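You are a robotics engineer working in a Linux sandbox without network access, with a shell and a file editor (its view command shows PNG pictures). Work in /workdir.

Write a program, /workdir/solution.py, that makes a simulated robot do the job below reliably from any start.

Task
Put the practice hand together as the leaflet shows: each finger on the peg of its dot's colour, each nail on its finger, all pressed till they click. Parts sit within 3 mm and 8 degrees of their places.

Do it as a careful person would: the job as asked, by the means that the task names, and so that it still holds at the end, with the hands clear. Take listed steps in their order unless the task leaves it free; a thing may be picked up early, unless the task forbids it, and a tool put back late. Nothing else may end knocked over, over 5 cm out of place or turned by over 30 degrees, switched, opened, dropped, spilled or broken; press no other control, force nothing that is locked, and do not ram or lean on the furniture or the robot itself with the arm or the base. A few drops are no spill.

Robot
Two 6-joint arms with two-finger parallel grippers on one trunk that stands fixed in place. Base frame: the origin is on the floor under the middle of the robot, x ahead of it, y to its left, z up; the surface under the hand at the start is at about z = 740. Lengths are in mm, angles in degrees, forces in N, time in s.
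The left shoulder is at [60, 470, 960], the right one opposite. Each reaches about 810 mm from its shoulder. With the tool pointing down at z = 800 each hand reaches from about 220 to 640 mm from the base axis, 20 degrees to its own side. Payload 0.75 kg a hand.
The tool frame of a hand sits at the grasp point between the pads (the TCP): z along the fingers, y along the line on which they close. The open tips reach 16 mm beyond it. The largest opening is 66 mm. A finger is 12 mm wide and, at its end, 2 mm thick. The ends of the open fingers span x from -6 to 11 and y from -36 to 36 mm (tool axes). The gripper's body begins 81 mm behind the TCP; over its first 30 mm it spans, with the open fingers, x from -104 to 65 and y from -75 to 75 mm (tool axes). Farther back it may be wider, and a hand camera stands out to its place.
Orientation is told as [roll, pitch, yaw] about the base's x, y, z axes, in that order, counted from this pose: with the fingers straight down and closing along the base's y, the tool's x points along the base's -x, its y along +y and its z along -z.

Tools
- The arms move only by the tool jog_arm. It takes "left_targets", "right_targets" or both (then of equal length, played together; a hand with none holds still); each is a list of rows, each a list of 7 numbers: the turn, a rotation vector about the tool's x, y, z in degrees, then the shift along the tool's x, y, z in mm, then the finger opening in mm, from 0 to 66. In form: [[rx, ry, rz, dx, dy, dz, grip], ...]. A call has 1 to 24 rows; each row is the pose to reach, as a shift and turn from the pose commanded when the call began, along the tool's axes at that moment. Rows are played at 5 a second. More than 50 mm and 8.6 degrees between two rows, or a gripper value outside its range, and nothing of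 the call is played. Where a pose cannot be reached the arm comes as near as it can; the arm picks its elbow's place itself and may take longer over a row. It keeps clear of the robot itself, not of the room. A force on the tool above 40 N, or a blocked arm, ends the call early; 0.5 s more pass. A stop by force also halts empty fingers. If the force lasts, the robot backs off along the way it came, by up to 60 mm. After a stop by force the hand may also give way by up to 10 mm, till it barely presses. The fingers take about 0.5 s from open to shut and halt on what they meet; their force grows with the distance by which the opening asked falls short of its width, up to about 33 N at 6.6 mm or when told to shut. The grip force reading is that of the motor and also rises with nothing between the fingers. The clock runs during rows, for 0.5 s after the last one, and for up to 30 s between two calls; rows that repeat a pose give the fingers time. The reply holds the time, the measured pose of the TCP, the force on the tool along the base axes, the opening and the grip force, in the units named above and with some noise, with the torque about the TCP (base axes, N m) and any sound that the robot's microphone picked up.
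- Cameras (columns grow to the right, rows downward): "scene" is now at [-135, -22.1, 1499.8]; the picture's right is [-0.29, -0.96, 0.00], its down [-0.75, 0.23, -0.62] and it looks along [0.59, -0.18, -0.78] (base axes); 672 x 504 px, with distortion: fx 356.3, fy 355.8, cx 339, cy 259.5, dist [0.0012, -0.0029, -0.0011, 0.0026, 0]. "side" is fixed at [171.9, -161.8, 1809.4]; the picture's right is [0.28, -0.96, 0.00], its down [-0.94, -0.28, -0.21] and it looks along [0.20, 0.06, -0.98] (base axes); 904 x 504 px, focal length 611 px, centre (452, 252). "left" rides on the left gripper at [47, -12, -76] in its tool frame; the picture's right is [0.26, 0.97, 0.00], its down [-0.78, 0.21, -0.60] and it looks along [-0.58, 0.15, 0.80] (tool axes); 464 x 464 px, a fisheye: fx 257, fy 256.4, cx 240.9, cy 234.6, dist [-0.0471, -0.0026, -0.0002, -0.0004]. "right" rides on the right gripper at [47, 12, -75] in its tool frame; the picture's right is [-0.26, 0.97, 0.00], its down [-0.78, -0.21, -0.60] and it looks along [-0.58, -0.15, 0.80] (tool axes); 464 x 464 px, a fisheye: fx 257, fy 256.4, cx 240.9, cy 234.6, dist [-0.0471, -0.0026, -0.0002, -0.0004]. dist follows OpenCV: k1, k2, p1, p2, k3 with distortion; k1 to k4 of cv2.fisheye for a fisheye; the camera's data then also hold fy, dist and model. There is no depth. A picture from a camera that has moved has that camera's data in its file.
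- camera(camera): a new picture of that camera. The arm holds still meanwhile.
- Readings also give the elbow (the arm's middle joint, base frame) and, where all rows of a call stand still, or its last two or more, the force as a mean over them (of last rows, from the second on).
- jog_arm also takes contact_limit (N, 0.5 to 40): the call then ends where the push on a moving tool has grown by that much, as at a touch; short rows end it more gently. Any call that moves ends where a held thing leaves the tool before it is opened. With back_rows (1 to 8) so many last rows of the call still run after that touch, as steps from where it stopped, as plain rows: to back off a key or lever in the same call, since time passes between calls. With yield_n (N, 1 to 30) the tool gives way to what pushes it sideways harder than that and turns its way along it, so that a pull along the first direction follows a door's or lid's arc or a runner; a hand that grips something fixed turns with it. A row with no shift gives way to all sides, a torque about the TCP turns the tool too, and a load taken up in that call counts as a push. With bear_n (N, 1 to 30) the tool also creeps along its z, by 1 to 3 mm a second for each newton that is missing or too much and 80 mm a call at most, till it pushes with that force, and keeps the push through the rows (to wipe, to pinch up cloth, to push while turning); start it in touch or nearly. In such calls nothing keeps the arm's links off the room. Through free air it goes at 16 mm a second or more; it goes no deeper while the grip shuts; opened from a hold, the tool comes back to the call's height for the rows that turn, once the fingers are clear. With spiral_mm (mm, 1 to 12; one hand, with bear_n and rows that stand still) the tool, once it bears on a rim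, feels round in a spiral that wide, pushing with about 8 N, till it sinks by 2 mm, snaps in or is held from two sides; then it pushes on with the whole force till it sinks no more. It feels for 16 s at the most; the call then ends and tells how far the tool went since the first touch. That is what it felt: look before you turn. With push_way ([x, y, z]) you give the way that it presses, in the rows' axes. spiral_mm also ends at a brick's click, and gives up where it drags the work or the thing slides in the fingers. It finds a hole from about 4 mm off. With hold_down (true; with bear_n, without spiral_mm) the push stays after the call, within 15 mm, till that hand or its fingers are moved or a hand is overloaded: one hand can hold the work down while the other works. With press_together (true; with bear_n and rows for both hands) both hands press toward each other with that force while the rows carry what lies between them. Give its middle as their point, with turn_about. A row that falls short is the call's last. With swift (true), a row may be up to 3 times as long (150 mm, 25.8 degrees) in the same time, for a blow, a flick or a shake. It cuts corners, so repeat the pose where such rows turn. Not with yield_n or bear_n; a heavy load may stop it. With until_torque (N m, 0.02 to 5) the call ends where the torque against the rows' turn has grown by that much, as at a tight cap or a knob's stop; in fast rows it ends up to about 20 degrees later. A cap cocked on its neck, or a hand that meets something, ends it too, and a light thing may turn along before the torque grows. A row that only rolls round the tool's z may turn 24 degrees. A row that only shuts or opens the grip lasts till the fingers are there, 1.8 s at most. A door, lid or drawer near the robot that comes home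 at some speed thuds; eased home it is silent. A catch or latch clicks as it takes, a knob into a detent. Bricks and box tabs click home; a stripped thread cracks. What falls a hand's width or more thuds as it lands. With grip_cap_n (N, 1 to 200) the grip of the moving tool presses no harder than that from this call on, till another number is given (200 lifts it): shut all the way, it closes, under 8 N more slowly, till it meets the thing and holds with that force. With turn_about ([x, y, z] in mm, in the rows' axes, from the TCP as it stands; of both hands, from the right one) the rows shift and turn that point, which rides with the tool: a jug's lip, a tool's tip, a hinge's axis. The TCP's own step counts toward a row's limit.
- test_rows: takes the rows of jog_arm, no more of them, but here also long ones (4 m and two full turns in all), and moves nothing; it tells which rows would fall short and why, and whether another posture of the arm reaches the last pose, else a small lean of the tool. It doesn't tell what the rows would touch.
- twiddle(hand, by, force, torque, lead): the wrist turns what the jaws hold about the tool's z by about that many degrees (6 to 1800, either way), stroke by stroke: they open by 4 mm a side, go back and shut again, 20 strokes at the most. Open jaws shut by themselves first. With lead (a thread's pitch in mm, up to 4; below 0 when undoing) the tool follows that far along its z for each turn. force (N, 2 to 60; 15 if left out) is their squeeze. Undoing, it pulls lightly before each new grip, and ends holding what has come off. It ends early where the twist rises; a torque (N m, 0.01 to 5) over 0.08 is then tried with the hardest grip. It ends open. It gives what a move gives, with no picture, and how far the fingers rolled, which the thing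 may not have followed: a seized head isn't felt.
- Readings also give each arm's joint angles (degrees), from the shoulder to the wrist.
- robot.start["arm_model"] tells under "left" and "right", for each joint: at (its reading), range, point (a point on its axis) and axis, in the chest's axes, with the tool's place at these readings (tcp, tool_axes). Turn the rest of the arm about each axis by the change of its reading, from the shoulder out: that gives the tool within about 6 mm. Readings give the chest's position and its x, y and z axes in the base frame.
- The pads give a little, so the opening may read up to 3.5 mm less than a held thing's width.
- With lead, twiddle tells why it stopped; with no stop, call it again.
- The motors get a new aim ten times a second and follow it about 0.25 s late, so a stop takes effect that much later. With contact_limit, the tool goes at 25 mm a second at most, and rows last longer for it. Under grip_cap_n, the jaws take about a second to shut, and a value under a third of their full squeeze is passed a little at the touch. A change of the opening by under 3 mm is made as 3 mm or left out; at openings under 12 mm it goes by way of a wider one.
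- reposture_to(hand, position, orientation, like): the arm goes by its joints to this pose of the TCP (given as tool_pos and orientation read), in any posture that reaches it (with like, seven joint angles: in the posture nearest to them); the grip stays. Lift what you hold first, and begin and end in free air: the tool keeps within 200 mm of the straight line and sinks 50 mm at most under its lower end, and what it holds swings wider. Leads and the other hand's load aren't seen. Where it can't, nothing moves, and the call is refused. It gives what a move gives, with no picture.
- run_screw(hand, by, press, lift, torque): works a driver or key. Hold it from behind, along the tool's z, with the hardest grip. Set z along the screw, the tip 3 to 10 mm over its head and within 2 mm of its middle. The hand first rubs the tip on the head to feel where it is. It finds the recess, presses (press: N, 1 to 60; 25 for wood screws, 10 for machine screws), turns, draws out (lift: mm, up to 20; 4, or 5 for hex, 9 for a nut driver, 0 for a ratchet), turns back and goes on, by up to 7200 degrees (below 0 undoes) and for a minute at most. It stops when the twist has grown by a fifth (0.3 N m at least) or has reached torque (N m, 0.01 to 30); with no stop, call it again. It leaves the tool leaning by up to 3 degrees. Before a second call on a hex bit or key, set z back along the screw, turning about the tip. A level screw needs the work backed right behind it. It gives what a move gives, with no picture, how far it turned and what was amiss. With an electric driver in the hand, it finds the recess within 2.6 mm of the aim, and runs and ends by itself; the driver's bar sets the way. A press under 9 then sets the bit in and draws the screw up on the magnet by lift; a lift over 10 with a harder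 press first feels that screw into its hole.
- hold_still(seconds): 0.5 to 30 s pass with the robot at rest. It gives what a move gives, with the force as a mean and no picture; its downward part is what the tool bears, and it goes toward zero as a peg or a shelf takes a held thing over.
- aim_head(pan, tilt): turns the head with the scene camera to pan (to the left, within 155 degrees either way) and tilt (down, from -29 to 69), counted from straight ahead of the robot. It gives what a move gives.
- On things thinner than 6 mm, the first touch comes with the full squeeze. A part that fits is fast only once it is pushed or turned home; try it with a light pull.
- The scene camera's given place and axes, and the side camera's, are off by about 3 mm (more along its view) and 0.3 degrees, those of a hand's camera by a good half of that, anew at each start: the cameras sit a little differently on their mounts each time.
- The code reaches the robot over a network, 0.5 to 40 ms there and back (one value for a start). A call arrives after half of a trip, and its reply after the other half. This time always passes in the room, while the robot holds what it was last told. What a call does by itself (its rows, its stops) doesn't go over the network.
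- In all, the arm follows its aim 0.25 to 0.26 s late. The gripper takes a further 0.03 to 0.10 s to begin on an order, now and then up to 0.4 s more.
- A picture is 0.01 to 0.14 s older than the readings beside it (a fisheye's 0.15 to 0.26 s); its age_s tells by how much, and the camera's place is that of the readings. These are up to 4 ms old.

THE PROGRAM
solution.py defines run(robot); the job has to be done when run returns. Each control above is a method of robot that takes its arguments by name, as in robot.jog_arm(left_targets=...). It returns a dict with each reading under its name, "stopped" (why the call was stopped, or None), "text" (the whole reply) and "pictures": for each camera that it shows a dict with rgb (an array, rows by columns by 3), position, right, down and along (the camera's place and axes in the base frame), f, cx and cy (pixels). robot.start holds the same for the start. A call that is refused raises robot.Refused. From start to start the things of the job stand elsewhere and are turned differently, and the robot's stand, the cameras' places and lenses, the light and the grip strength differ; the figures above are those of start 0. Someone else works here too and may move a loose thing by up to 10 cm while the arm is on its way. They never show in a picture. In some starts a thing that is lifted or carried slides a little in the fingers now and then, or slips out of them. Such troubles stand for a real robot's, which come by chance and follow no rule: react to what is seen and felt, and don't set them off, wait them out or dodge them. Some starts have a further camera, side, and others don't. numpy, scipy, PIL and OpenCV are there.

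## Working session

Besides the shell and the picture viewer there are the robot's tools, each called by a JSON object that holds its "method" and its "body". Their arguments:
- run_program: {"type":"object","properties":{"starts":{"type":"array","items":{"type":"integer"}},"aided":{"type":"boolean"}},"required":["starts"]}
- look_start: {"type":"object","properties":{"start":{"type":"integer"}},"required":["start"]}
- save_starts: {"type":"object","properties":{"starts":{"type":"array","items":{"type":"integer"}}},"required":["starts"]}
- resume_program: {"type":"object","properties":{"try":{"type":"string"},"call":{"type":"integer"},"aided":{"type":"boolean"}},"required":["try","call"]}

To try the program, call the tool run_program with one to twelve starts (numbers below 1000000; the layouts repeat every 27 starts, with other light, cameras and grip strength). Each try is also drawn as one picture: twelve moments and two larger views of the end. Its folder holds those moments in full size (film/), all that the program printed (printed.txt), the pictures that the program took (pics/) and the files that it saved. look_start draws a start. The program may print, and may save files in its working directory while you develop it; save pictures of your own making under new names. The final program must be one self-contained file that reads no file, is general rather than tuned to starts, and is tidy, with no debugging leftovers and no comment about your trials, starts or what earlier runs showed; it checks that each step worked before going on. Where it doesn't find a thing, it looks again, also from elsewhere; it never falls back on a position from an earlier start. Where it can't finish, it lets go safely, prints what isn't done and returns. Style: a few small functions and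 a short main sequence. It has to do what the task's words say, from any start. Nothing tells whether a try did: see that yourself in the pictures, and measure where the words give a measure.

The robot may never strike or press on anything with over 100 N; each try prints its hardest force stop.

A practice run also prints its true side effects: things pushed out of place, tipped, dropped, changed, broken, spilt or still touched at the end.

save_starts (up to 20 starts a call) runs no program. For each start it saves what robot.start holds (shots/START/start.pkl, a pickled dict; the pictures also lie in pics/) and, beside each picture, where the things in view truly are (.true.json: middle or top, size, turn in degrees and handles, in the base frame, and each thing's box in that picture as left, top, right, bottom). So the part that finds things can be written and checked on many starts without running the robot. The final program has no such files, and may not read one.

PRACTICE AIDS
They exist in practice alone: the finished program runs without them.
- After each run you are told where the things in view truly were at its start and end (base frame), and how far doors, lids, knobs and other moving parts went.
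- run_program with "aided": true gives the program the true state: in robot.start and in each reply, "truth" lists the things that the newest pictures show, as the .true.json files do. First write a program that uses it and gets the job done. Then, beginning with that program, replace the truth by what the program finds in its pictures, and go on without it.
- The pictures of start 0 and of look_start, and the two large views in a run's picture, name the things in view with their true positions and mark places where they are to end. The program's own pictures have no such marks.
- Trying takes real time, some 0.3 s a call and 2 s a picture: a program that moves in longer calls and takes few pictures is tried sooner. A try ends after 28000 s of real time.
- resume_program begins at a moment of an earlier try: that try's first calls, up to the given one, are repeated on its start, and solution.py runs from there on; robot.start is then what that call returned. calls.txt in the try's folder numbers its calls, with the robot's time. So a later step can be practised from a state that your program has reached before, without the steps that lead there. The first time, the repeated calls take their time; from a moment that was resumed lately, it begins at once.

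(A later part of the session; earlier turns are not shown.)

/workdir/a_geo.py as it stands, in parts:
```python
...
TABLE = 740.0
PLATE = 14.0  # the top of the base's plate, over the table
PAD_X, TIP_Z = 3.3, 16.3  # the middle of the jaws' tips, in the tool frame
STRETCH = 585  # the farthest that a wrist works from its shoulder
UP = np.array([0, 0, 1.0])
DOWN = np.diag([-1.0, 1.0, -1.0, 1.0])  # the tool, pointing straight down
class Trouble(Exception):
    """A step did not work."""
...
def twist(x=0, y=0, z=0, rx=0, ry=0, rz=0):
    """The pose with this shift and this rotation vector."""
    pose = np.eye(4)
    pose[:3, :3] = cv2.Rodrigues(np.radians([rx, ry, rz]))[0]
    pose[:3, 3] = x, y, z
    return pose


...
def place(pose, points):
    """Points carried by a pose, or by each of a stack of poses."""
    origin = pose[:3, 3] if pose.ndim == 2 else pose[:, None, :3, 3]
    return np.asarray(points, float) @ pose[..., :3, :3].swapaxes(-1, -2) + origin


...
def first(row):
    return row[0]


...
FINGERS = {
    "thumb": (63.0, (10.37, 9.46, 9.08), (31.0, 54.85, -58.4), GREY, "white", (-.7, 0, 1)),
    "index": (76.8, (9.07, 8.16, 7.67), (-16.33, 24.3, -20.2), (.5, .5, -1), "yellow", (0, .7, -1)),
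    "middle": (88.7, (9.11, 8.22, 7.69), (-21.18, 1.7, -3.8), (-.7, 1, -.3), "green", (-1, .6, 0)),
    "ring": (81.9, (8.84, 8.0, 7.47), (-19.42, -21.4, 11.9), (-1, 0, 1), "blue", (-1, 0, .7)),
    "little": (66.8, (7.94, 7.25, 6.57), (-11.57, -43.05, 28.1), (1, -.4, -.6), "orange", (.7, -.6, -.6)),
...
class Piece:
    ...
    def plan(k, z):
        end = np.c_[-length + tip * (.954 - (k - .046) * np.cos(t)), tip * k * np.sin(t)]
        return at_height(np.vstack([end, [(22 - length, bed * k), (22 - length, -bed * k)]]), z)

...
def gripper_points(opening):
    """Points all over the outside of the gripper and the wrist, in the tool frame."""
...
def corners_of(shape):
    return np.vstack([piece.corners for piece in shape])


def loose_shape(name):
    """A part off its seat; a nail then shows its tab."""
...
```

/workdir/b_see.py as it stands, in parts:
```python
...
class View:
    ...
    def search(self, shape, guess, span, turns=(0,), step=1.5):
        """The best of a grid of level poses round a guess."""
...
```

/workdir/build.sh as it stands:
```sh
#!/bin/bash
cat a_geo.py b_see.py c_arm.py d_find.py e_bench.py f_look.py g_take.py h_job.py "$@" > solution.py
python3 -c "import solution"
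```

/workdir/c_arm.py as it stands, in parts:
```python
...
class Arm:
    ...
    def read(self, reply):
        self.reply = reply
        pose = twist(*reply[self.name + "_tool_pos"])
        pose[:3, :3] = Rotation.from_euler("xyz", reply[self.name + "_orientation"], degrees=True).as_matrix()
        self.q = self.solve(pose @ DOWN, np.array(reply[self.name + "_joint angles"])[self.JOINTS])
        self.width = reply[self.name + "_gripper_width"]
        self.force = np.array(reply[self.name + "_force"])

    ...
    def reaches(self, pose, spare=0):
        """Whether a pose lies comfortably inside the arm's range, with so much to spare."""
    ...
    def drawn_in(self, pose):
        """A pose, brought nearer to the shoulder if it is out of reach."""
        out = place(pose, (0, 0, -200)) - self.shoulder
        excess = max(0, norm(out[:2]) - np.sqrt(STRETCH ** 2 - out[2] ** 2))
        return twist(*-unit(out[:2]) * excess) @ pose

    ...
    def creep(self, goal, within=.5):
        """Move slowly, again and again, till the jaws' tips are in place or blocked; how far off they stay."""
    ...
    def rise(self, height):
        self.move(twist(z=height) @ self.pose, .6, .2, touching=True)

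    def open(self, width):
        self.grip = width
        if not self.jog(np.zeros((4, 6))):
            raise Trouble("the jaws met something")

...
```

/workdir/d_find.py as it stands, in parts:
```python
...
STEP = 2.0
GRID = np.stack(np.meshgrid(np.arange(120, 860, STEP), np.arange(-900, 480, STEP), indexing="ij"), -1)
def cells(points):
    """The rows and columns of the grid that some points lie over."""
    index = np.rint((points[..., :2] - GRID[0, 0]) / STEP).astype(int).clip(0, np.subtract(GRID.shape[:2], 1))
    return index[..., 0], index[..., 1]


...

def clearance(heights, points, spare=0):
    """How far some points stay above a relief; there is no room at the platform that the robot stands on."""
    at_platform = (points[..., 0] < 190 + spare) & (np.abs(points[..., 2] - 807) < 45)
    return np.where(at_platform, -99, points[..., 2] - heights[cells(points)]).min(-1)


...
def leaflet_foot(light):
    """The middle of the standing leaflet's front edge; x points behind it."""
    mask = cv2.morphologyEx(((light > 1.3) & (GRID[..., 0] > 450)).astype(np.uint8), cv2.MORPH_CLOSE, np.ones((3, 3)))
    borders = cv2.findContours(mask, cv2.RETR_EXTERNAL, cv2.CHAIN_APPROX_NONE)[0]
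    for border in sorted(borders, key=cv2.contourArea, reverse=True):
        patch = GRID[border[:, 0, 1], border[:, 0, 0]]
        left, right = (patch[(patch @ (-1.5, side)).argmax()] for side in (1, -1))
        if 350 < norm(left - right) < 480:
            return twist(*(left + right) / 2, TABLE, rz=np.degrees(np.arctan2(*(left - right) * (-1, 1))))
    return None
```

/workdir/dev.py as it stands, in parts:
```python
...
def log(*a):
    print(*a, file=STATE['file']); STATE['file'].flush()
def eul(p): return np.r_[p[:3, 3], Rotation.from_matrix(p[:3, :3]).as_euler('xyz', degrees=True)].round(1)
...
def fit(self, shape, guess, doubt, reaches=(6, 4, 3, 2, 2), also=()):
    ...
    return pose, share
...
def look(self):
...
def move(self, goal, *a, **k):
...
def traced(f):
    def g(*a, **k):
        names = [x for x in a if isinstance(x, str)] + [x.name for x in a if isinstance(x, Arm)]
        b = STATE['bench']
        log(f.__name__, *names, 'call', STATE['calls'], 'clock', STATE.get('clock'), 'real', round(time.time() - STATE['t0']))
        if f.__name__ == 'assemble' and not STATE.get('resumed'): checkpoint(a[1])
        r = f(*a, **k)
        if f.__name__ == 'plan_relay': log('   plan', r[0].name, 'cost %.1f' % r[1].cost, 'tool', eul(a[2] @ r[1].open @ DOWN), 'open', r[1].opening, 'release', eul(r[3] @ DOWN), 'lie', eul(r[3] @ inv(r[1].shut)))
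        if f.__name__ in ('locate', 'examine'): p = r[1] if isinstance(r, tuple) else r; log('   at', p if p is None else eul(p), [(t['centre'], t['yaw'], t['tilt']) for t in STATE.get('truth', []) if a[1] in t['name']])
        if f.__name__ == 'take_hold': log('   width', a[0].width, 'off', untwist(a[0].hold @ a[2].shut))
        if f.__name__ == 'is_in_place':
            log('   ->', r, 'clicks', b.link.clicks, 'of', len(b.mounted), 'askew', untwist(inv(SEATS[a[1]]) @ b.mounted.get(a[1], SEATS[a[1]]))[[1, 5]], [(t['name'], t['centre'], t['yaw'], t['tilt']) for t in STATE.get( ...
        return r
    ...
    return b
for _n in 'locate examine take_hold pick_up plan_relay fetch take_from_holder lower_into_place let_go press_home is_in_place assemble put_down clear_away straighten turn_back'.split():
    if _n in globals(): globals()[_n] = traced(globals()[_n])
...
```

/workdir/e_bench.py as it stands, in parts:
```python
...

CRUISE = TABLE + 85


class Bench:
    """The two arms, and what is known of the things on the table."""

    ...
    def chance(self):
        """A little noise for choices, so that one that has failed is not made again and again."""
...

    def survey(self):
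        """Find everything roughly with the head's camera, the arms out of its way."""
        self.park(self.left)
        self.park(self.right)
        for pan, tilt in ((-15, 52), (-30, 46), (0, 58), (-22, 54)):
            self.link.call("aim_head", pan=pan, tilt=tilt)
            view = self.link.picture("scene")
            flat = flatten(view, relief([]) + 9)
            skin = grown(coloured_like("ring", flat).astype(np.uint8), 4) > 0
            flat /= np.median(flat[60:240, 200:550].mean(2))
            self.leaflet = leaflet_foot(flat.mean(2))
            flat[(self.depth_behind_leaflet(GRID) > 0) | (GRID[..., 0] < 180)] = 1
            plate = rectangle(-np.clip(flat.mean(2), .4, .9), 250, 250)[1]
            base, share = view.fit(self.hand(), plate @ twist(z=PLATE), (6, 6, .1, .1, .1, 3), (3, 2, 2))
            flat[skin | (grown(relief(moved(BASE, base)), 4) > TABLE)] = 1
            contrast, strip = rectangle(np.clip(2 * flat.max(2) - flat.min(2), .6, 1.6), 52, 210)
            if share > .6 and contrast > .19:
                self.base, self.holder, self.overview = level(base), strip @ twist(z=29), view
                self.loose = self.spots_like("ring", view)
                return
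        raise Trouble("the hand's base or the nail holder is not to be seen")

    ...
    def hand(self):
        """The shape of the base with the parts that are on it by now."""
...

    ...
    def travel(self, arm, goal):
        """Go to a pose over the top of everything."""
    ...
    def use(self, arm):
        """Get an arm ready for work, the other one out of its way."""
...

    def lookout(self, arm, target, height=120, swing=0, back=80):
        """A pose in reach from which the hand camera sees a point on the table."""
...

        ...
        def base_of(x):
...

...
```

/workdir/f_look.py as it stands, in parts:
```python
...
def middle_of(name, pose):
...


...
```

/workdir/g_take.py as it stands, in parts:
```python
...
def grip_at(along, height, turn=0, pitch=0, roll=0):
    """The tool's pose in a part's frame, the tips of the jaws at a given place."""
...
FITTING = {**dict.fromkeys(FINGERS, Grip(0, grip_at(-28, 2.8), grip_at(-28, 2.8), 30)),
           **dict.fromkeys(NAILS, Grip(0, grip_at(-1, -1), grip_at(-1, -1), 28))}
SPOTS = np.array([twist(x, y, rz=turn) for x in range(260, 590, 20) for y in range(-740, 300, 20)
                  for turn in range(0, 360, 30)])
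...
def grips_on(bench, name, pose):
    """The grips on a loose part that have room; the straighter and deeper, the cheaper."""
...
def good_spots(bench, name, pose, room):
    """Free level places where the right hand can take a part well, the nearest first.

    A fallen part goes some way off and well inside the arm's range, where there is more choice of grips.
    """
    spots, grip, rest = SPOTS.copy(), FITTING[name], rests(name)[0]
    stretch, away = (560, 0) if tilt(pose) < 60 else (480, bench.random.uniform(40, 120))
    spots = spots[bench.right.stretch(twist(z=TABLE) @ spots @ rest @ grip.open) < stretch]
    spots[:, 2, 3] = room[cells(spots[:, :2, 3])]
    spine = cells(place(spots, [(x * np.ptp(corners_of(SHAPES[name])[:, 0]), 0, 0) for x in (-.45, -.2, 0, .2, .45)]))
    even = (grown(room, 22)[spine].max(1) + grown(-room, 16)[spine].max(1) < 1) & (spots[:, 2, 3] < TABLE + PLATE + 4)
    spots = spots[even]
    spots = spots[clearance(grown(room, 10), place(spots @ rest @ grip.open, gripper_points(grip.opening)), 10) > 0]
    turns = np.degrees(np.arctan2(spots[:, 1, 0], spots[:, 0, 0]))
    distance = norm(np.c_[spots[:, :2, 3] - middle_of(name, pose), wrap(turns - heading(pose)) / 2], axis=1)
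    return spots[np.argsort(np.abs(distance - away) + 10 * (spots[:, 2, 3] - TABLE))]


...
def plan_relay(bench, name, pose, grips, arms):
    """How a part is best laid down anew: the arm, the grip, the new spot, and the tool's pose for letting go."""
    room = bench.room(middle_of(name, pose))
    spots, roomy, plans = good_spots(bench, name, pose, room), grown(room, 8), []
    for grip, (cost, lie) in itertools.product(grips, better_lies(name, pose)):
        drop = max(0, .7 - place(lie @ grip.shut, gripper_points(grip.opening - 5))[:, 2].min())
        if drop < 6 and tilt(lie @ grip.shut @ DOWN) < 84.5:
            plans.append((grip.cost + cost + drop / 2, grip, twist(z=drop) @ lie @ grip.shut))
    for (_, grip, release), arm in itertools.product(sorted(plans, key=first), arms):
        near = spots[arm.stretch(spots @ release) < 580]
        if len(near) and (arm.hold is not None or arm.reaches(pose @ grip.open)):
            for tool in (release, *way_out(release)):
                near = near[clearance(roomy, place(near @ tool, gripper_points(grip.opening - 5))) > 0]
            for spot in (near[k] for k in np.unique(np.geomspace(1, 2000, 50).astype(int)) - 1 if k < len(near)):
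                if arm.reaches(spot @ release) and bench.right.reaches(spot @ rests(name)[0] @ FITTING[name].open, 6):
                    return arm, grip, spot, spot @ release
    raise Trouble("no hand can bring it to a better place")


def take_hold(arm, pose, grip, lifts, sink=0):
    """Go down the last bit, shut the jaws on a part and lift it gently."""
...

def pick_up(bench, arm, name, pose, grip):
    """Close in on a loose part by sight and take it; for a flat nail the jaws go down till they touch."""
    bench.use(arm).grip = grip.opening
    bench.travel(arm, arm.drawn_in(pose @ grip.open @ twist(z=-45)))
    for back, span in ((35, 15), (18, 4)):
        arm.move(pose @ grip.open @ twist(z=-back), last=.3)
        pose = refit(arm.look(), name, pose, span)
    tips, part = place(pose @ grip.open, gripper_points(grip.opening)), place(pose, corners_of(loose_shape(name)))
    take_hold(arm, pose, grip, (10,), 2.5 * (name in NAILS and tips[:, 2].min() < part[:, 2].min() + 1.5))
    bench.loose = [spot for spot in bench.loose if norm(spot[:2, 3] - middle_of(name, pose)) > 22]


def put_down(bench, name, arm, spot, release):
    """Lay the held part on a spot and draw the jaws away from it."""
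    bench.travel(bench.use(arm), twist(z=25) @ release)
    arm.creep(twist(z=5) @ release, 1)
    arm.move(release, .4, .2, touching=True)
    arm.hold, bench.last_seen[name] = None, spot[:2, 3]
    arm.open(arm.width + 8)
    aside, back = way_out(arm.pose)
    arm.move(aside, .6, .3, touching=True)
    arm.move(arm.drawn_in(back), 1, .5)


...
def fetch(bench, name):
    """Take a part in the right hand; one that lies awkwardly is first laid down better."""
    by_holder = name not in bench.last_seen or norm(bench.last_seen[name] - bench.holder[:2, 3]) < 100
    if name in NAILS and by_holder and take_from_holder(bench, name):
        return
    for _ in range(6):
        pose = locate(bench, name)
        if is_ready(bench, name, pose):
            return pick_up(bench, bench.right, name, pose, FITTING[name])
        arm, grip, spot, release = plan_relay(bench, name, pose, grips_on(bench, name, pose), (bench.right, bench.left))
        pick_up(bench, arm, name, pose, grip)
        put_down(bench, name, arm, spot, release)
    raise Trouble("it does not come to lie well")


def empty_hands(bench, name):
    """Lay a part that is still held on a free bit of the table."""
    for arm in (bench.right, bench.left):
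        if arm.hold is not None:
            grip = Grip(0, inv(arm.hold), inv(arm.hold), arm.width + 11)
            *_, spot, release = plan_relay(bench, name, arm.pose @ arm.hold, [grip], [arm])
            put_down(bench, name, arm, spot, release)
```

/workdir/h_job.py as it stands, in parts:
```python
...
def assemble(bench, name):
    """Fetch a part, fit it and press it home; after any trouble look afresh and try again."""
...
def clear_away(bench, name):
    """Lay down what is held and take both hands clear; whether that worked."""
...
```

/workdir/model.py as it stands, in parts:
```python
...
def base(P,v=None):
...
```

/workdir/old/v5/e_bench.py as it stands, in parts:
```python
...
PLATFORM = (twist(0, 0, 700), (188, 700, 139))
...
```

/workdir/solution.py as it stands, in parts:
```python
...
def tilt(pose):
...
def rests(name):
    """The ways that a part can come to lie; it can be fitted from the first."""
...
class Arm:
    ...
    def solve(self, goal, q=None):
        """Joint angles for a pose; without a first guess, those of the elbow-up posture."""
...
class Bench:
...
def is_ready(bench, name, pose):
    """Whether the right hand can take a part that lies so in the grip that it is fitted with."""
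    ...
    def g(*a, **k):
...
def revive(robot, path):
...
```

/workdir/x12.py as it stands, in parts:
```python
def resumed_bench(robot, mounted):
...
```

View /workdir/view/a.png

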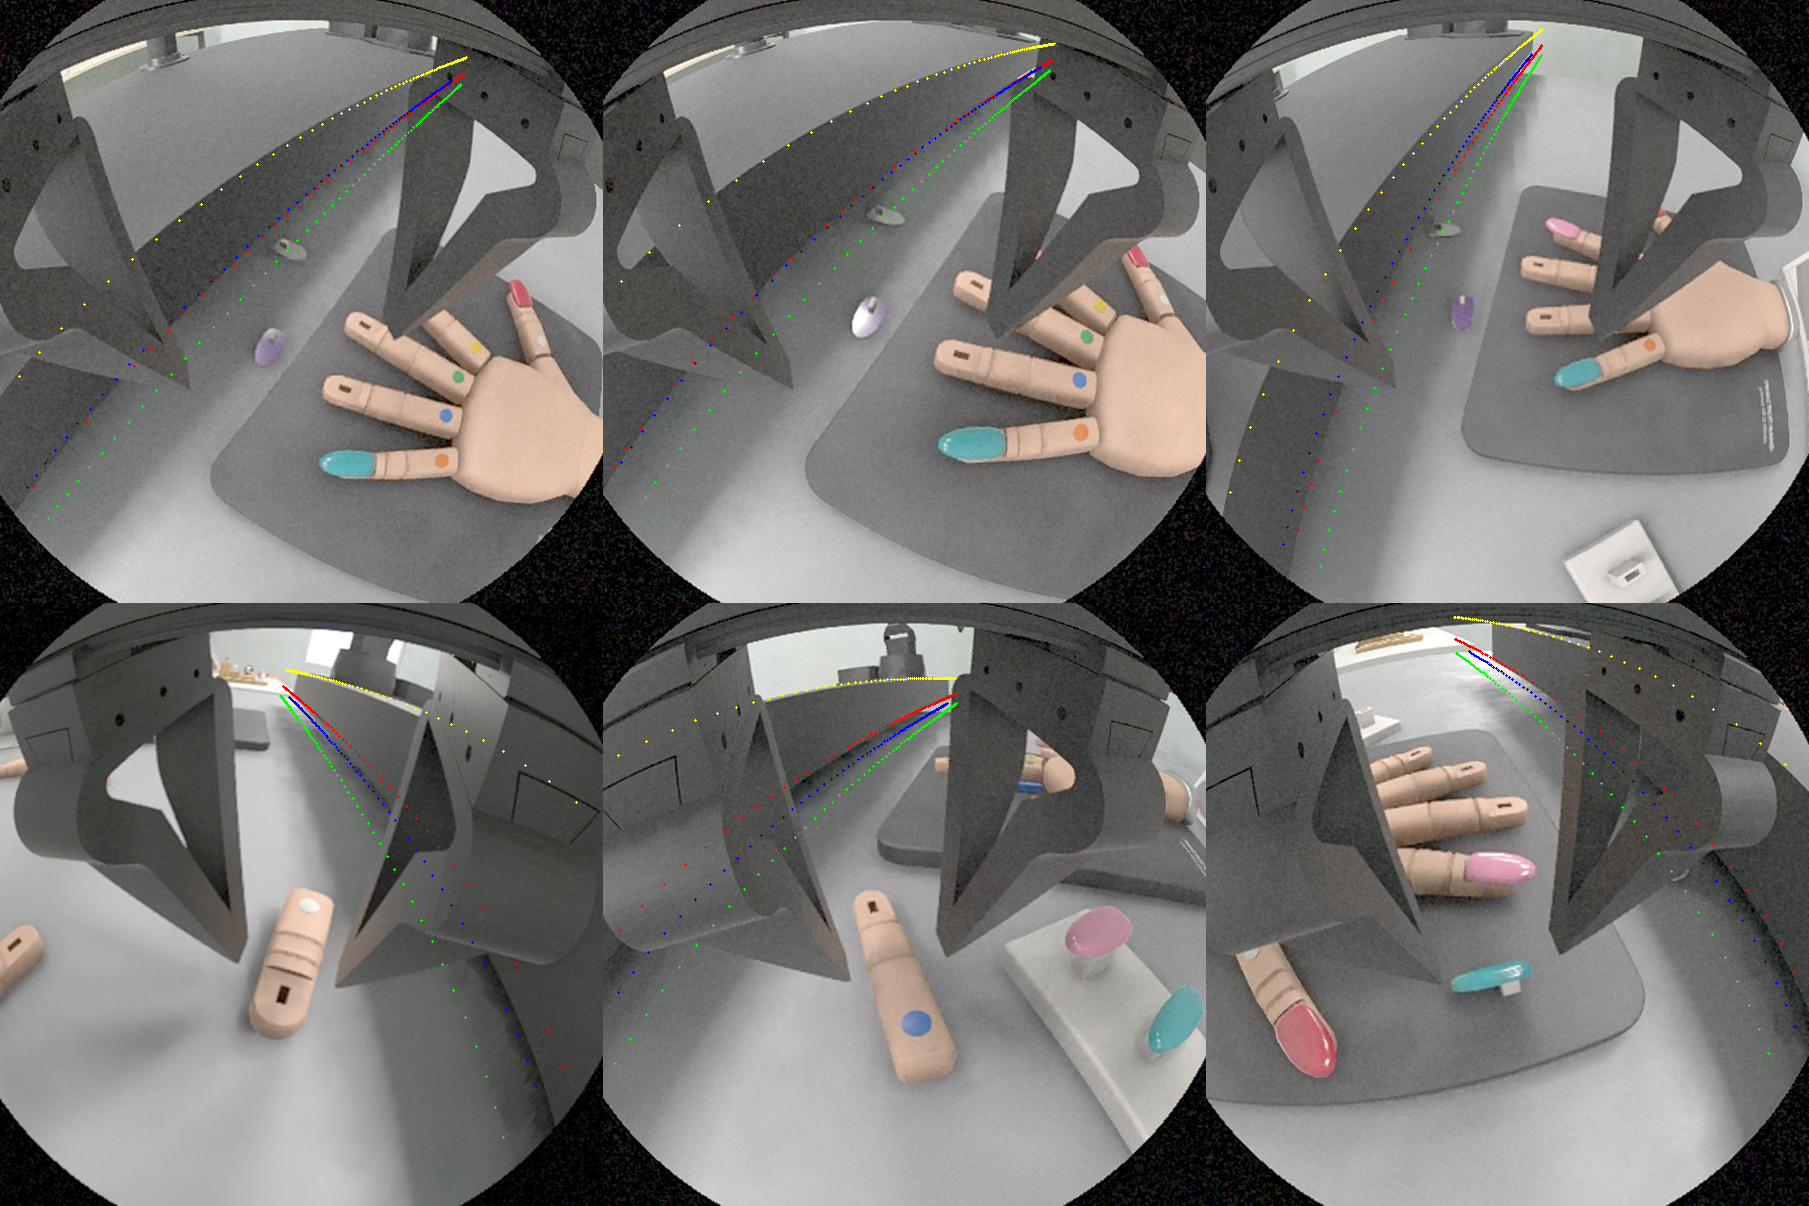

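```bash
cd /workdir && cat ed.py; python3 - <<'E'
import re
def sub(f, a, b):
    s = open(f).read(); assert s.count(a) == 1, (f, a, s.count(a)); open(f, 'w').write(s.replace(a, b))
sub('a_geo.py', '''PAD_X, TIP_Z =''', '''PLATFORM = 180.0  # how far ahead the platform reaches that the robot stands on
PAD_X, TIP_Z =''')
sub('d_find.py', '''def clearance(heights, points, spare=0):
    """How far some points stay above a relief; there is no room at the platform that the robot stands on."""
    at_platform = (points[..., 0] < 190 + spare) & (np.abs(points[..., 2] - 807) < 45)
''', '''def clearance(heights, points, spare=10):
    """How far some points stay above a relief, if they keep so much to spare round the platform's edge."""
    at_platform = (points[..., 0] < PLATFORM + spare) & (np.abs(points[..., 2] - 807) < 30 + min(15, 1.5 * spare))
''')
sub('g_take.py', 'gripper_points(grip.opening)), 10) > 0]', 'gripper_points(grip.opening)), 20) > 0]')
sub('e_bench.py', '(GRID[..., 0] < 180)', '(GRID[..., 0] < PLATFORM)')
sub('g_take.py', '''    """How a part is best laid down anew: the arm, the grip, the new spot, and the tool's pose for letting go."""''',
 '''    """How a part is best laid down anew, if at all: the arm, the grip, the spot, the tool's pose for letting go."""''')
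sub('g_take.py', '''    raise Trouble("no hand can bring it to a better place")


''', '''    return None


def ways_into_the_open(room, corners):
    """Shifts that slide a part away from all that hems it in, the best first."""
    even = (np.abs(room - corners[:, 2].min()) < 5) & (GRID[..., 0] > PLATFORM + 30)
    space = STEP * cv2.distanceTransform(even.astype(np.uint8), cv2.DIST_L2, 3)
    ways = [length * twist(rz=turn)[:3, 0] for turn in range(0, 360, 20) for length in (30, 50, 70)]
    ways = [way for way in ways if min(clearance(room, corners + k * way, 0) for k in (.2, .4, .6, .8, 1)) > -4]
    return sorted(ways, key=lambda way: norm(way) / 8 - space[cells(corners + way)].clip(0, 45).mean())[:12]


def plan_drag(bench, name, pose):
    """How a part that no grip has room for is drawn out: the arm, the tool's pose on top of the part, the way."""
    room, gripper, plans = bench.room(middle_of(name, pose)), gripper_points(0), []
    tops = ([(cost, place(pose, (-share * FINGERS[name][0], 0, 7.8)) + 8.5 * UP) for cost, share in
             ((0, .45), (1, .15), (1, .7))] if name in FINGERS else [(0, place(pose, (-9, 0, 2)) + 2 * UP)])
    for (cost, top), turn, pitch in itertools.product(tops, range(0, 360, 20), (0, 15, -15, 30, -30, 40, -40, 48, 55)):
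        tool = twist(*top) @ grip_at(0, 0, turn, pitch)
        tool = twist(*top - min(place(tool, gripper[:4]), key=lambda corner: corner[2])) @ tool
        plans.append((cost + abs(pitch) / 25 + bench.chance(), tool))
    ways = ways_into_the_open(room, place(pose, corners_of(loose_shape(name))))
    for spare, way, (_, tool) in itertools.product((10, 4), ways, sorted(plans, key=first)):
        path = [tool @ twist(z=-40), *(twist(*k * way) @ tool for k in (0, .25, .5, .75, 1))]
        if clearance(room, place(np.array(path), gripper), spare).min() > 1:
            for arm in (bench.right, bench.left):
                if arm.reaches(path[1]) and arm.reaches(path[-1]):
                    return arm, tool, way
    raise Trouble("no hand can bring it to a better place")


def drag(bench, name, pose):
    """Press lightly on a part with the tips of the shut jaws and slide it into the open."""
    arm, tool, way = plan_drag(bench, name, pose)
    bench.use(arm).grip = 0
    bench.travel(arm, arm.drawn_in(tool @ twist(z=-40)))
    arm.move(twist(z=5) @ tool @ twist(z=-10), last=.3)
    arm.creep(twist(z=4) @ tool, 1)
    for shift in (0 * way, way):
        arm.move(twist(*shift - 3 * UP) @ tool, .6, .3, touching=True)
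    bench.last_seen[name] = middle_of(name, pose) + way[:2]
    arm.rise(15)


''')
sub('g_take.py', '''        arm, grip, spot, release = plan_relay(bench, name, pose, grips_on(bench, name, pose), (bench.right, bench.left))
        pick_up(bench, arm, name, pose, grip)
        put_down(bench, name, arm, spot, release)
''', '''        plan = plan_relay(bench, name, pose, grips_on(bench, name, pose), (bench.right, bench.left))
        if plan:
            pick_up(bench, name, pose, plan.arm, plan.grip)
            put_down(bench, name, plan)
        else:
            drag(bench, name, pose)
''')
sub('g_take.py', 'return pick_up(bench, bench.right, name, pose, FITTING[name])', 'return pick_up(bench, name, pose, bench.right, FITTING[name])')
sub('g_take.py', 'def pick_up(bench, arm, name, pose, grip):', 'def pick_up(bench, name, pose, arm, grip):')
sub('g_take.py', '''            *_, spot, release = plan_relay(bench, name, arm.pose @ arm.hold, [grip], [arm])
            put_down(bench, name, arm, spot, release)
''', '''            plan = plan_relay(bench, name, arm.pose @ arm.hold, [grip], [arm])
            if not plan:
                raise Trouble("there is no place to lay it down")
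            put_down(bench, name, plan)
''')
sub('g_take.py', '''def put_down(bench, name, arm, spot, release):
    """Lay the held part on a spot and draw the jaws away from it."""
''', '''def put_down(bench, name, plan):
    """Lay the held part on a spot and draw the jaws away from it."""
    arm, _, spot, release = plan
''')
sub('g_take.py', 'return arm, grip, spot, spot @ release', 'return Relay(arm, grip, spot, spot @ release)')
sub('g_take.py', '''    """How a part is best laid down anew, if at all: the arm, the grip, the spot, the tool's pose for letting go."""''', '''    """How a part is best laid down anew, or None."""''')
sub('g_take.py', '''SPOTS = np.array(''', '''# the arm and the grip for moving a part; the spot that it goes to; the tool's pose for letting go
Relay = collections.namedtuple("Relay", "arm grip spot release")
SPOTS = np.array(''')
sub('dev.py', "if f.__name__ == 'plan_relay': log(", "if f.__name__ == 'plan_drag': log('   dragplan', r[0].name, eul(r[1] @ DOWN), 'way', r[2])\n        if f.__name__ == 'plan_relay' and r: log(")
sub('dev.py', "straighten turn_back'", "straighten plan_drag drag'")
E
./build.sh dev.py; grep -n "def calibrate" -A32 e_bench.py
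```

```text
import pickle, numpy as np, glob, sys
np.set_printoptions(precision=2, suppress=True, linewidth=200)
for j in range(6):
    print('joint', j)
    for f in sorted(glob.glob('runs/%s_*/edges.pkl'%sys.argv[1])):
        d = pickle.load(open(f,'rb'))
        out=[]
        for r in sorted(set(e[0] for e in d)):
            up = np.mean([e[3][j] for e in d if e[0]==r and e[1]>0]); dn = np.mean([e[3][j] for e in d if e[0]==r and e[1]<0])
            out.append(((up+dn)/2,(up-dn)/2))
        out=np.array(out); print('  lead', out[:,0], 'slack', out[:,1])
print([ (e[0], e[5][2,1:3].round(2), e[2].round(0)) for e in d[::4]])
134:    def calibrate(self, arm):
135-        """Find the errors of an arm's joint readings by looking at the base from several sides."""
136-        seen, prior = [], np.r_[np.zeros(6), self.base[:2, 3], heading(self.base)]
137-
138-        def base_of(x):
139-            return twist(*x[6:8], TABLE + PLATE, rz=x[8])
140-
141-        def misfit(x):
142-            misses = [untwist(inv(base_of(x)) @ arm.forward(q + x[:6]) @ arm.mount @ base) for q, base in seen]
143-            return np.r_[(x - prior) / (1, 1, 1, 4, 4, 4, 4, 4, 1), np.ravel(misses / np.repeat([.5, .15], 3))]
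144-
145-        x = prior
146-        for height, swing, lean in ((130, -25, twist()), (90, 15, twist(rz=15)), (90, -80, twist(rz=-15)),
147-                                    (90, -25, twist(ry=12))):
148-            self.travel(arm, arm.drawn_in(self.lookout(arm, self.base[:3, 3], height, swing, 65) @ lean))
149-            view = arm.look()
150-            guess = view.search(self.hand(), base_of(x), 12 if seen else 39, (-8, -4, 0, 4, 8), 3)
151-            found, share = view.fit(self.hand(), guess, (10, 10, 10, 4, 4, 6), (14, 10, 8, 5, 3, 2, 2))
152-            if share < .65:
153-                raise Trouble("the base is not where it was")
154-            seen.append((arm.q, inv(view.pose) @ found))
155-            best = least_squares(misfit, x, loss="soft_l1")
156-            x = best.x
157-            arm.offset = x[:6]
158-        if np.abs(best.fun[9:]).max() > 8:
159-            raise Trouble("the views of the base do not agree")
160-        arm.calibrated, self.base = True, base_of(x)
161-
162-
```

```bash
cd /workdir && python3 - <<'E'
import glob, re, numpy as np, collections
S=collections.defaultdict(list)
for f in glob.glob('runs/0[456]*/log.txt'):
    arm=None
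    for l in open(f):
        if l.startswith('calibrate'): arm=l.split()[1]
        m=re.match(r'   \[\d+\] (\w+) (\w+) ([\d.]+) n',l)
        if m: S[(m[1], arm if m[1]=='calibrate' else '')].append((float(m[3]),f[5:18]))
for k,v in sorted(S.items()):
    a=np.array([x[0] for x in v]); print(k,len(a),np.percentile(a,[0,.5,2,10,50]).round(2), sorted(v)[:4])
E
grep -h TROUBLE runs/05*/log.txt runs/06*/log.txt | sed 's/ call.*//' | sort | uniq -c | sort -rn
```

```text
('__init__', '') 88 [0.67 0.68 0.69 0.72 0.81] [(0.67, '047_start2017'), (0.69, '041_start1005'), (0.69, '042_start1005'), (0.69, '045_start1005')]
('calibrate', 'left') 507 [0.46 0.54 0.76 0.88 0.94] [(0.46, '067_start2096'), (0.47, '067_start2096'), (0.48, '052_start2051'), (0.59, '067_start2096')]
('calibrate', 'right') 532 [0.84 0.89 0.93 0.95 0.97] [(0.84, '060_start2079'), (0.86, '060_start2079'), (0.88, '060_start2079'), (0.89, '060_start2079')]
('down', '') 24 [0. 0. 0. 0. 0.] [(0.0, '044_start1002'), (0.0, '044_start1002'), (0.0, '044_start1002'), (0.0, '044_start1002')]
('drag', '') 56 [0. 0. 0. 0. 0.] [(0.0, '043_start1003'), (0.0, '043_start1003'), (0.0, '043_start1003'), (0.0, '043_start1003')]
('examine', '') 379 [0.03 0.04 0.08 0.21 0.53] [(0.03, '064_start2085'), (0.04, '053_start2057'), (0.04, '064_start2080'), (0.04, '064_start2081')]
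('find_hand', '') 11315 [0.   0.   0.64 0.89 0.96] [(0.0, '040_start1000'), (0.0, '040_start1000'), (0.0, '040_start1000'), (0.0, '040_start1000')]
('find_holder', '') 1627 [0.82 0.86 0.88 0.92 0.97] [(0.82, '053_start2060'), (0.83, '046_start2006'), (0.83, '049_start2027'), (0.83, '049_start2027')]
('find_jaws', '') 180 [0.54 0.54 0.69 0.73 0.81] [(0.54, '062_start2088'), (0.54, '063_start2088'), (0.66, '060_start2079'), (0.69, '048_start2029')]
('find_play', '') 4631 [0.57 0.7  0.74 0.8  0.91] [(0.57, '051_start2040'), (0.59, '051_start2040'), (0.59, '052_start2052'), (0.64, '049_start2028')]
('gone', '') 40 [0. 0. 0. 0. 0.] [(0.0, '043_start1003'), (0.0, '043_start1003'), (0.0, '043_start1003'), (0.0, '043_start1003')]
('held', '') 16 [0. 0. 0. 0. 0.] [(0.0, '043_start1003'), (0.0, '043_start1003'), (0.0, '043_start1003'), (0.0, '043_start1003')]
('is_in_place', '') 1414 [0.   0.   0.   0.1  0.99] [(0.0, '046_start2003'), (0.0, '046_start2010'), (0.0, '046_start2010'), (0.0, '047_start2003')]
('look', '') 2866 [0.5 0.5 0.5 0.5 0.5] [(0.5, '040_start1000'), (0.5, '040_start1000'), (0.5, '040_start1000'), (0.5, '040_start1000')]
('open', '') 32 [0. 0. 0. 0. 0.] [(0.0, '043_start1003'), (0.0, '043_start1003'), (0.0, '043_start1003'), (0.0, '043_start1003')]
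('pick_up', '') 171 [0.   0.02 0.46 0.7  0.88] [(0.0, '041_start1005'), (0.02, '040_start1004'), (0.31, '041_start1005'), (0.45, '041_start1005')]
('read_dot', '') 1397 [0.99 0.99 0.99 0.99 0.99] [(0.99, '041_start1001'), (0.99, '041_start1001'), (0.99, '041_start1001'), (0.99, '041_start1001')]
('refetch', '') 36 [0.36 0.37 0.41 0.66 0.96] [(0.36, '040_start1000'), (0.43, '040_start1000'), (0.59, '040_start1000'), (0.59, '040_start1000')]
('refit', '') 5666 [0.   0.   0.64 0.85 0.97] [(0.0, '046_start2000'), (0.0, '046_start2000'), (0.0, '046_start2009'), (0.0, '046_start2009')]
('sight', '') 6226 [0.6  0.67 0.7  0.79 0.89] [(0.6, '046_start2011'), (0.62, '049_start2003'), (0.62, '052_start2045'), (0.64, '047_start2014')]
('survey', '') 889 [0.69 0.74 0.76 0.87 0.95] [(0.69, '048_start2025'), (0.73, '047_start2016'), (0.73, '048_start2025'), (0.74, '046_start2003')]
     81 TROUBLE it slipped out of the jaws
     75 TROUBLE the base is not where it was
     63 TROUBLE the nails do not show on the holder
     32 TROUBLE no hand can bring it to a better place
     18 TROUBLE it is not where it was
     14 TROUBLE it is not to be seen
      6 TROUBLE the right arm met something
      6 TROUBLE it does not come to lie well
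      2 TROUBLE the jaws do not get round it
      1 TROUBLE the jaws missed it
      1 TROUBLE the jaws met something
```

```bash
cd /workdir && grep -cE "base is not where" runs/05*/log.txt runs/06*/log.txt | grep -v ":0"; echo; grep -cE "do not show" runs/05*/log.txt runs/06*/log.txt | grep -v ":0"; echo;  grep -cE "no hand can" runs/05*/log.txt runs/06*/log.txt | grep -v ":0"; echo; grep -cE "does not come to lie" runs/05*/log.txt runs/06*/log.txt | grep -v ":0"; python3 - <<'E'
def sub(f, a, b):
    s = open(f).read(); assert s.count(a) == 1, (f, a, s.count(a)); open(f, 'w').write(s.replace(a, b))
s = open('e_bench.py').read()
a = s.index("        x = prior\n"); b = s.index("        arm.calibrated, self.base")
s = s[:a] + '''        x = prior
        for height, swing, lean in STANCES:
            pose = self.lookout(arm, self.base[:3, 3], height + 20 * self.chance(), swing, 65) @ lean
            self.travel(arm, arm.drawn_in(pose))
            view = arm.look()
            guess = view.search(self.hand(), base_of(x), 12 if seen else 39, (-8, -4, 0, 4, 8), 3)
            found, share = max((view.fit(self.hand(), guess, (10, 10, 10, 4, 4, 6), (*reaches, 3, 2, 2))
                                for reaches in ((14, 10, 8, 5), (7, 5, 4))), key=lambda fit: fit[1])
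            if share > .65:
                seen.append((arm.q, inv(view.pose) @ found))
                best = least_squares(misfit, x, loss="soft_l1")
                x, arm.offset = best.x, best.x[:6]
            if len(seen) == 4:
                break
        if len(seen) < 4 or np.abs(best.fun[9:]).max() > 8:
            raise Trouble("the views of the base do not agree")
''' + s[b:]
s = s.replace('''CRUISE = TABLE + 85
''', '''CRUISE = TABLE + 85
# for looking at the base: height, swing round it, lean of the tool
STANCES = [(130, -25, twist()), (90, 15, twist(rz=15)), (90, -80, twist(rz=-15)), (90, -25, twist(ry=12)),
           (150, 0, twist()), (110, -50, twist(rz=-8)), (120, 10, twist(rz=8))]
''')
open('e_bench.py', 'w').write(s)
E
./build.sh dev.py
```

```text
runs/050_start2029/log.txt:3
runs/052_start2051/log.txt:1
runs/053_start2057/log.txt:11
runs/054_start2067/log.txt:5
runs/054_start2068/log.txt:2
runs/058_start2053/log.txt:2
runs/064_start2080/log.txt:29
runs/064_start2083/log.txt:5
runs/064_start2086/log.txt:7
runs/064_start2089/log.txt:7
runs/067_start2096/log.txt:3

runs/051_start2039/log.txt:1
runs/052_start2039/log.txt:61
runs/052_start2048/log.txt:1

runs/064_start2080/log.txt:18
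runs/064_start2089/log.txt:14

runs/050_start2027/log.txt:1
runs/053_start2057/log.txt:3
runs/064_start2081/log.txt:1
runs/064_start2083/log.txt:1
```

```bash
cd /workdir && cat > v50.py <<'E'
import sys, pickle, time, numpy as np
from solution import *
import solution as S
STATE['file'] = open('/dev/null', 'w')
class Fake:
    class Refused(Exception): pass
    start = None
b = revive(Fake, 'runs/%s/state_%s.pkl' % (sys.argv[1], sys.argv[2])); name = sys.argv[2]
print(eul(b.base), eul(b.holder)); b.loose = []
rest = rests(name)[int(sys.argv[3])]; y = float(sys.argv[4])
for x in eval(sys.argv[5]):
    row = []
    for turn in range(0, 360, 45):
        pose = twist(x, y, TABLE, rz=turn) @ rest
        room = b.room(); c = place(pose, corners_of(loose_shape(name)))
        if clearance(room, c, 0) < -3: row.append('   -    '); continue
        t0 = time.time()
        if is_ready(b, name, pose): r = 'ready'
        elif (p := plan_relay(b, name, pose, grips_on(b, name, pose), (b.right, b.left))): r = '%s%.0f' % (p.arm.name[0], p.grip.cost)
        else:
            try: arm, tool, way = plan_drag(b, name, pose); r = 'D%s%.0f' % (arm.name[0], tilt(tool @ DOWN))
            except Trouble: r = 'NONE'
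        row.append('%-5s%2.0fs' % (r, time.time() - t0))
    print(x, ' | '.join(row), flush=True)
E
python3 v50.py 064_start2089 middle 0 -60 "range(150,240,10)" & python3 v50.py 064_start2089 purple 5 -348 "[160,170,180,190,200,220,270,280,286]" > o1.txt; wait; cat o1.txt
```

```text
[ 422.4 -303.6  753.7    0.    -0.    -0.3] [ 348.8 -610.2  769.     0.     0.    15. ]
150 NONE  2s | NONE  2s | NONE  2s | NONE  2s | NONE  2s | NONE  2s | NONE  2s | NONE  2s
160 r2    0s | NONE  2s | NONE  2s | NONE  2s | NONE  2s | NONE  2s | NONE  2s | NONE  2s
170 r2    0s | Dr30  1s | NONE  2s | NONE  2s | r3    0s | NONE  2s | NONE  2s | Dr30  1s
180 r2    0s | r4    0s | NONE  2s | r4    0s | r2    0s | r4    0s | NONE  2s | r4    0s
190 r2    0s | r3    0s | Dr30  1s | r3    0s | r2    0s | r3    0s | Dr30  1s | r3    0s
200 r1    0s | r3    0s | Dr30  0s | r3    0s | r1    0s | r3    0s | Dr30  0s | r3    0s
210 r1    0s | r2    0s | l7    0s | r2    0s | r1    0s | l3    0s | r7    0s | r2    0s
220 r1    0s | l2    0s | r6    0s | r2    0s | r1    0s | r2    0s | r7    0s | r2    0s
230 r1    0s | r2    0s | r5    0s | r2    0s | r1    0s | l2    0s | l5    0s | r1    0s
[ 420.6 -305.3  754.2    0.1   -0.     0.3] [ 348.8 -610.2  769.     0.     0.    15. ]
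160 NONE  1s | NONE  1s | NONE  1s | NONE  1s | NONE  1s | NONE  1s | NONE  1s | NONE  1s
170 NONE  1s | NONE  1s | NONE  1s | NONE  1s | NONE  1s | NONE  1s | NONE  1s | NONE  1s
180 NONE  1s | NONE  1s | NONE  1s | NONE  1s | Dr30  0s | NONE  1s | NONE  1s | NONE  1s
190 Dr30  0s | Dr30  0s | Dr30  0s | Dr30  0s | Dr30  0s | Dr30  0s | Dr30  0s | Dr30  0s
200 Dr30  1s | Dr30  1s | Dr30  1s | Dr15  1s | Dr15  1s | Dr15  0s | Dr30  1s | Dr30  1s
220 r3    0s | r4    0s | r3    0s | r3    0s | r3    0s | r4    0s | r4    0s | r4    0s
270 r6    0s | r3    0s | r1    0s | r4    0s | r6    0s | r3    0s | r1    0s | r4    0s
280 r0    0s | r2    0s | r1    0s | r2    0s | r0    0s | r1    0s | r2    0s | r2    0s
286    -     |    -     | r2    0s |    -     |    -     |    -     | r2    0s |    -    
```

```bash
cd /workdir && cat > v51.py <<'E'
import sys, pickle, time, numpy as np
from solution import *
STATE['file'] = open('/dev/null', 'w')
class Fake:
    class Refused(Exception): pass
    start = None
b = revive(Fake, 'runs/064_start2089/state_middle.pkl'); b.loose = []
print(b.right.limits)
room = b.room(); g = gripper_points(0)
top = np.array(eval(sys.argv[1]), float)
for lean in (20, 30, 35, 40, 45, 50, 55):
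  for way in range(-60, 61, 30):
    row = []
    for turn in range(0, 360, 30):
        tool = twist(*top, rz=way) @ twist(ry=lean) @ grip_at(0, 0, turn)
        tool = twist(*top - min(place(tool, g[:4]), key=lambda c: c[2])) @ tool
        p = place(tool, g); inband = np.abs(p[:, 2] - 807) < 36
        gap = p[inband, 0].min() - 180; low = clearance(room, p, -100)
        ok = gap > 4 and low > 1
        q = b.right.solve(tool); ql = b.left.solve(tool)
        row.append('%3.0f%s%s(%3.0f,%3.0f)' % (gap, 'R' if b.right.reaches(tool) else '.', 'L' if b.left.reaches(tool) else '.', q[3], q[4]) if ok else ' ' * 14)
    print(lean, '%3d' % way, ''.join(row))
E
python3 v51.py "(180,-104,756.5)"
```

```text
[[-175. -104.    2. -175. -105. -175.]
 [ 175.   70.  178.  175.  126.  175.]]
20 -60                                                                                                                                                                         
20 -30                                                                                                                                                                         
20   0                                                                                                                                                                         
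20  30                                                                                                                                                                         
20  60                                                                                                                                                                         
30 -60                                                                                                                                                                         
30 -30                                                                                                                                                                         
30   0                                                                                                                                                                         
30  30                                                                                                                                                                         
30  60                                                                                                                                                                         
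35 -60                                                                                                                                                                         
35 -30                                                                                                                                                                         
35   0                                                                                                                                                                         
35  30                                                                                                                                                                         
35  60                                                                                                                                                                         
40 -60                                                                                                                                                                         
40 -30                                                                                                                                                                         
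40   0                                                                                                                                                                         
40  30                                                                                                                                                                         
40  60                                                                                                                                                                         
45 -60                                                                                                                                                                         
45 -30                                                                                                                                                                         
45   0                                                                                                                                                                         
45  30                                                                                                                                                                         
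45  60                                                                                                                                                                         
50 -60                                                                                                                                                                         
50 -30                                                                                                                                                                         
50   0                                                                                                                                                                         
50  30                                                                                                                                                                         
50  60                                                                                                                                                                         
55 -60                                                                                                                                                                         
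55 -30                                                                                                                                                                         
55   0                                             5R.( 40, 85)                                                                                                                
55  30                                                                                                                                                                         
55  60                                                                                                                                                                         
```

```bash
cd /workdir && python3 - <<'E'
s = open('g_take.py').read()
a = s.index("def plan_drag"); b = s.index("def drag(")
s = s[:a] + '''def tips_on(name, pose):
    """Poses of the shut jaws with their lowest corner on top of a part, the most upright and central first."""
    if name in FINGERS:
        tops = [(abs(share - .45) * 3, place(pose, (-share * FINGERS[name][0], 0, 7.8)) + (4, 0, 8.5))
                for share in (.1, .45, .7)]
    else:
        tops = [(0, place(pose, (-9, 0, 2)) + (1, 0, 2))]
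    tools = []
    for lean, side, turn in itertools.product((0, 15, 30, 38, 46, 54), range(0, 360, 30), range(0, 360, 30)):
        if lean or not side:
            tool = twist(rz=side) @ twist(ry=lean) @ grip_at(0, 0, turn)
            corner = min(place(tool, gripper_points(0)), key=lambda point: point[2])
            if norm(corner) < 8:
                tools += [(cost + lean / 25, twist(*top - corner) @ tool) for cost, top in tops]
    return np.array([tool for _, tool in sorted(tools, key=first)])


def plan_drag(bench, name, pose):
    """How a part that no grip has room for is drawn out: the arm, the tool's pose on the part, and the way."""
    room, tools = bench.room(middle_of(name, pose)), tips_on(name, pose)
    ways = ways_into_the_open(room, place(pose, corners_of(loose_shape(name))))
    for spare, way in itertools.product((10, 6, 3), ways):
        free = tools[clearance(room, place(tools @ twist(z=-40), gripper_points(0))) > 1]
        for share in np.linspace(0, 1, 6):
            free = free[clearance(room, place(twist(*share * way) @ free, gripper_points(0)), spare) > 1]
        for tool, arm in itertools.product(free[bench.attempt // 2:], (bench.right, bench.left)):
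            if arm.reaches(tool) and arm.reaches(twist(*way) @ tool):
                return arm, tool, way
    raise Trouble("no hand can bring it to a better place")


''' + s[b:]
open('g_take.py', 'w').write(s)
E
./build.sh dev.py; python3 v50.py 064_start2089 middle 0 -60 "(150,160,170,175,180,184,190,200)" & python3 v50.py 064_start2089 purple 5 -348 "[160,170,175,180,190,200]" > o1.txt; wait; cat o1.txt
```

```text
[ 422.4 -303.6  753.7    0.    -0.    -0.3] [ 348.8 -610.2  769.     0.     0.    15. ]
150 Dr38  1s | NONE  1s | NONE  1s | NONE  1s | NONE  1s | NONE  1s | NONE  1s | NONE  1s
160 r2    0s | Dr38  1s | NONE  1s | NONE  1s | NONE  1s | NONE  1s | NONE  1s | Dr38  1s
170 r2    0s | Dr30  0s | NONE  1s | Dr46  1s | r2    0s | Dr46  1s | NONE  1s | Dr30  0s
175 r2    0s | r4    0s | NONE  1s | Dr38  1s | r2    0s | Dr38  1s | NONE  1s | r4    0s
180 r2    0s | r4    0s | Dr46  1s | r5    0s | r2    0s | r4    0s | Dr46  1s | r4    0s
184 r2    0s | r3    0s | Dr46  1s | r4    0s | r2    0s | r4    0s | Dr46  1s | r3    0s
190 r1    0s | r3    0s | Dr38  0s | r3    0s | r2    0s | l3    0s | Dr38  0s | r3    0s
200 r1    0s | r3    0s | Dr30  0s | r3    0s | r1    0s | r3    0s | Dr30  0s | r3    0s
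[ 420.6 -305.3  754.2    0.1   -0.     0.3] [ 348.8 -610.2  769.     0.     0.    15. ]
160 NONE  0s | NONE  0s | NONE  0s | NONE  0s | NONE  0s | NONE  0s | NONE  0s | NONE  0s
170 NONE  0s | NONE  0s | Dr46  0s | Dr46  0s | Dr46  0s | Dr46  0s | Dr46  0s | NONE  0s
175 Dr46  0s | Dr46  0s | Dr46  0s | Dr46  0s | Dr46  0s | Dr46  0s | Dr46  0s | Dr46  0s
180 Dr46  0s | Dr46  0s | Dr46  0s | Dr38  0s | Dr46  0s | Dr38  0s | Dr46  0s | Dr46  0s
190 Dr38  0s | Dr38  0s | Dr38  0s | Dr38  0s | Dr38  0s | Dr38  0s | Dr38  0s | Dr38  0s
200 Dr30  0s | Dr30  0s | Dr30  0s | Dr30  0s | Dr30  0s | Dr30  0s | Dr30  0s | Dr30  0s
```

```bash
cd /workdir && cat > x16.py <<'E'


def main(robot):
    bench = resumed_bench(robot, ['thumb', 'index'])
    bench.rack = None
    bench.last_seen['middle'] = np.array([231., -27.])
    log('RESULT', assemble(bench, 'middle'))
    clear_away(bench, 'middle')
E
./build.sh dev.py x12.py x16.py; cat lg.sh
```

```text
#!/bin/bash
# usage: lg.sh rundir from-part [to-part]
awk -v a="assemble $2 " -v b="assemble ${3:-zzz} " 'index($0,a)==1{p=1} index($0,b)==1{p=0} p' $1/log.txt | cut -c1-${W:-150}
```

{"method": "resume_program", "body": {"try": "065_start2092", "call": 168, "aided": true}}

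```text
start 2092: the program ran to its end; ended at 999 s after 277 calls; force stops 0; side effects: none; picture: runs/068_start2092/film.png
truly, at the start (base frame, mm): practice thumb middle [492.0, -49.0, 748.0], turned 176.0 degrees; red false nail middle [492.0, -576.0, 768.0], turned -31.0 degrees; practice index finger middle [490.0, 94.0, 748.0], turned -177.0 degrees; pink false nail middle [490.0, -457.0, 768.0], turned -69.0 degrees; practice middle finger middle [231.0, -27.0, 748.0], turned 8.0 degrees; white false nail middle [490.0, -537.0, 768.0], turned -85.0 degrees; practice ring finger middle [327.0, 211.0, 748.0], turned 112.0 degrees; purple false nail middle [491.0, -616.0, 768.0], turned -101.0 degrees; practice little finger middle [412.0, 128.0, 748.0], turned 126.0 degrees; teal false nail middle [491.0, -496.0, 768.0], turned -117.0 degrees; practice hand base middle [420.0, -250.0, 766.0], turned -90.0 degrees
truly, at the end (base frame, mm): practice thumb middle [436.0, -170.0, 762.0], turned -90.0 degrees; red false nail middle [492.0, -576.0, 768.0], turned -31.0 degrees; practice index finger middle [369.0, -213.0, 762.0], turned -90.0 degrees; pink false nail middle [490.0, -457.0, 768.0], turned -69.0 degrees; practice middle finger middle [356.0, -246.0, 762.0], turned -90.0 degrees; white false nail middle [490.0, -537.0, 768.0], turned -85.0 degrees; practice ring finger middle [327.0, 211.0, 748.0], turned 112.0 degrees; purple false nail middle [491.0, -616.0, 768.0], turned -101.0 degrees; practice little finger middle [412.0, 128.0, 748.0], turned 126.0 degrees; teal false nail middle [491.0, -496.0, 768.0], turned -117.0 degrees; nail holder middle [496.0, -537.0, 755.0], turned -89.0 degrees
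middle: it does not come to lie well
middle: it slipped out of the jaws
```

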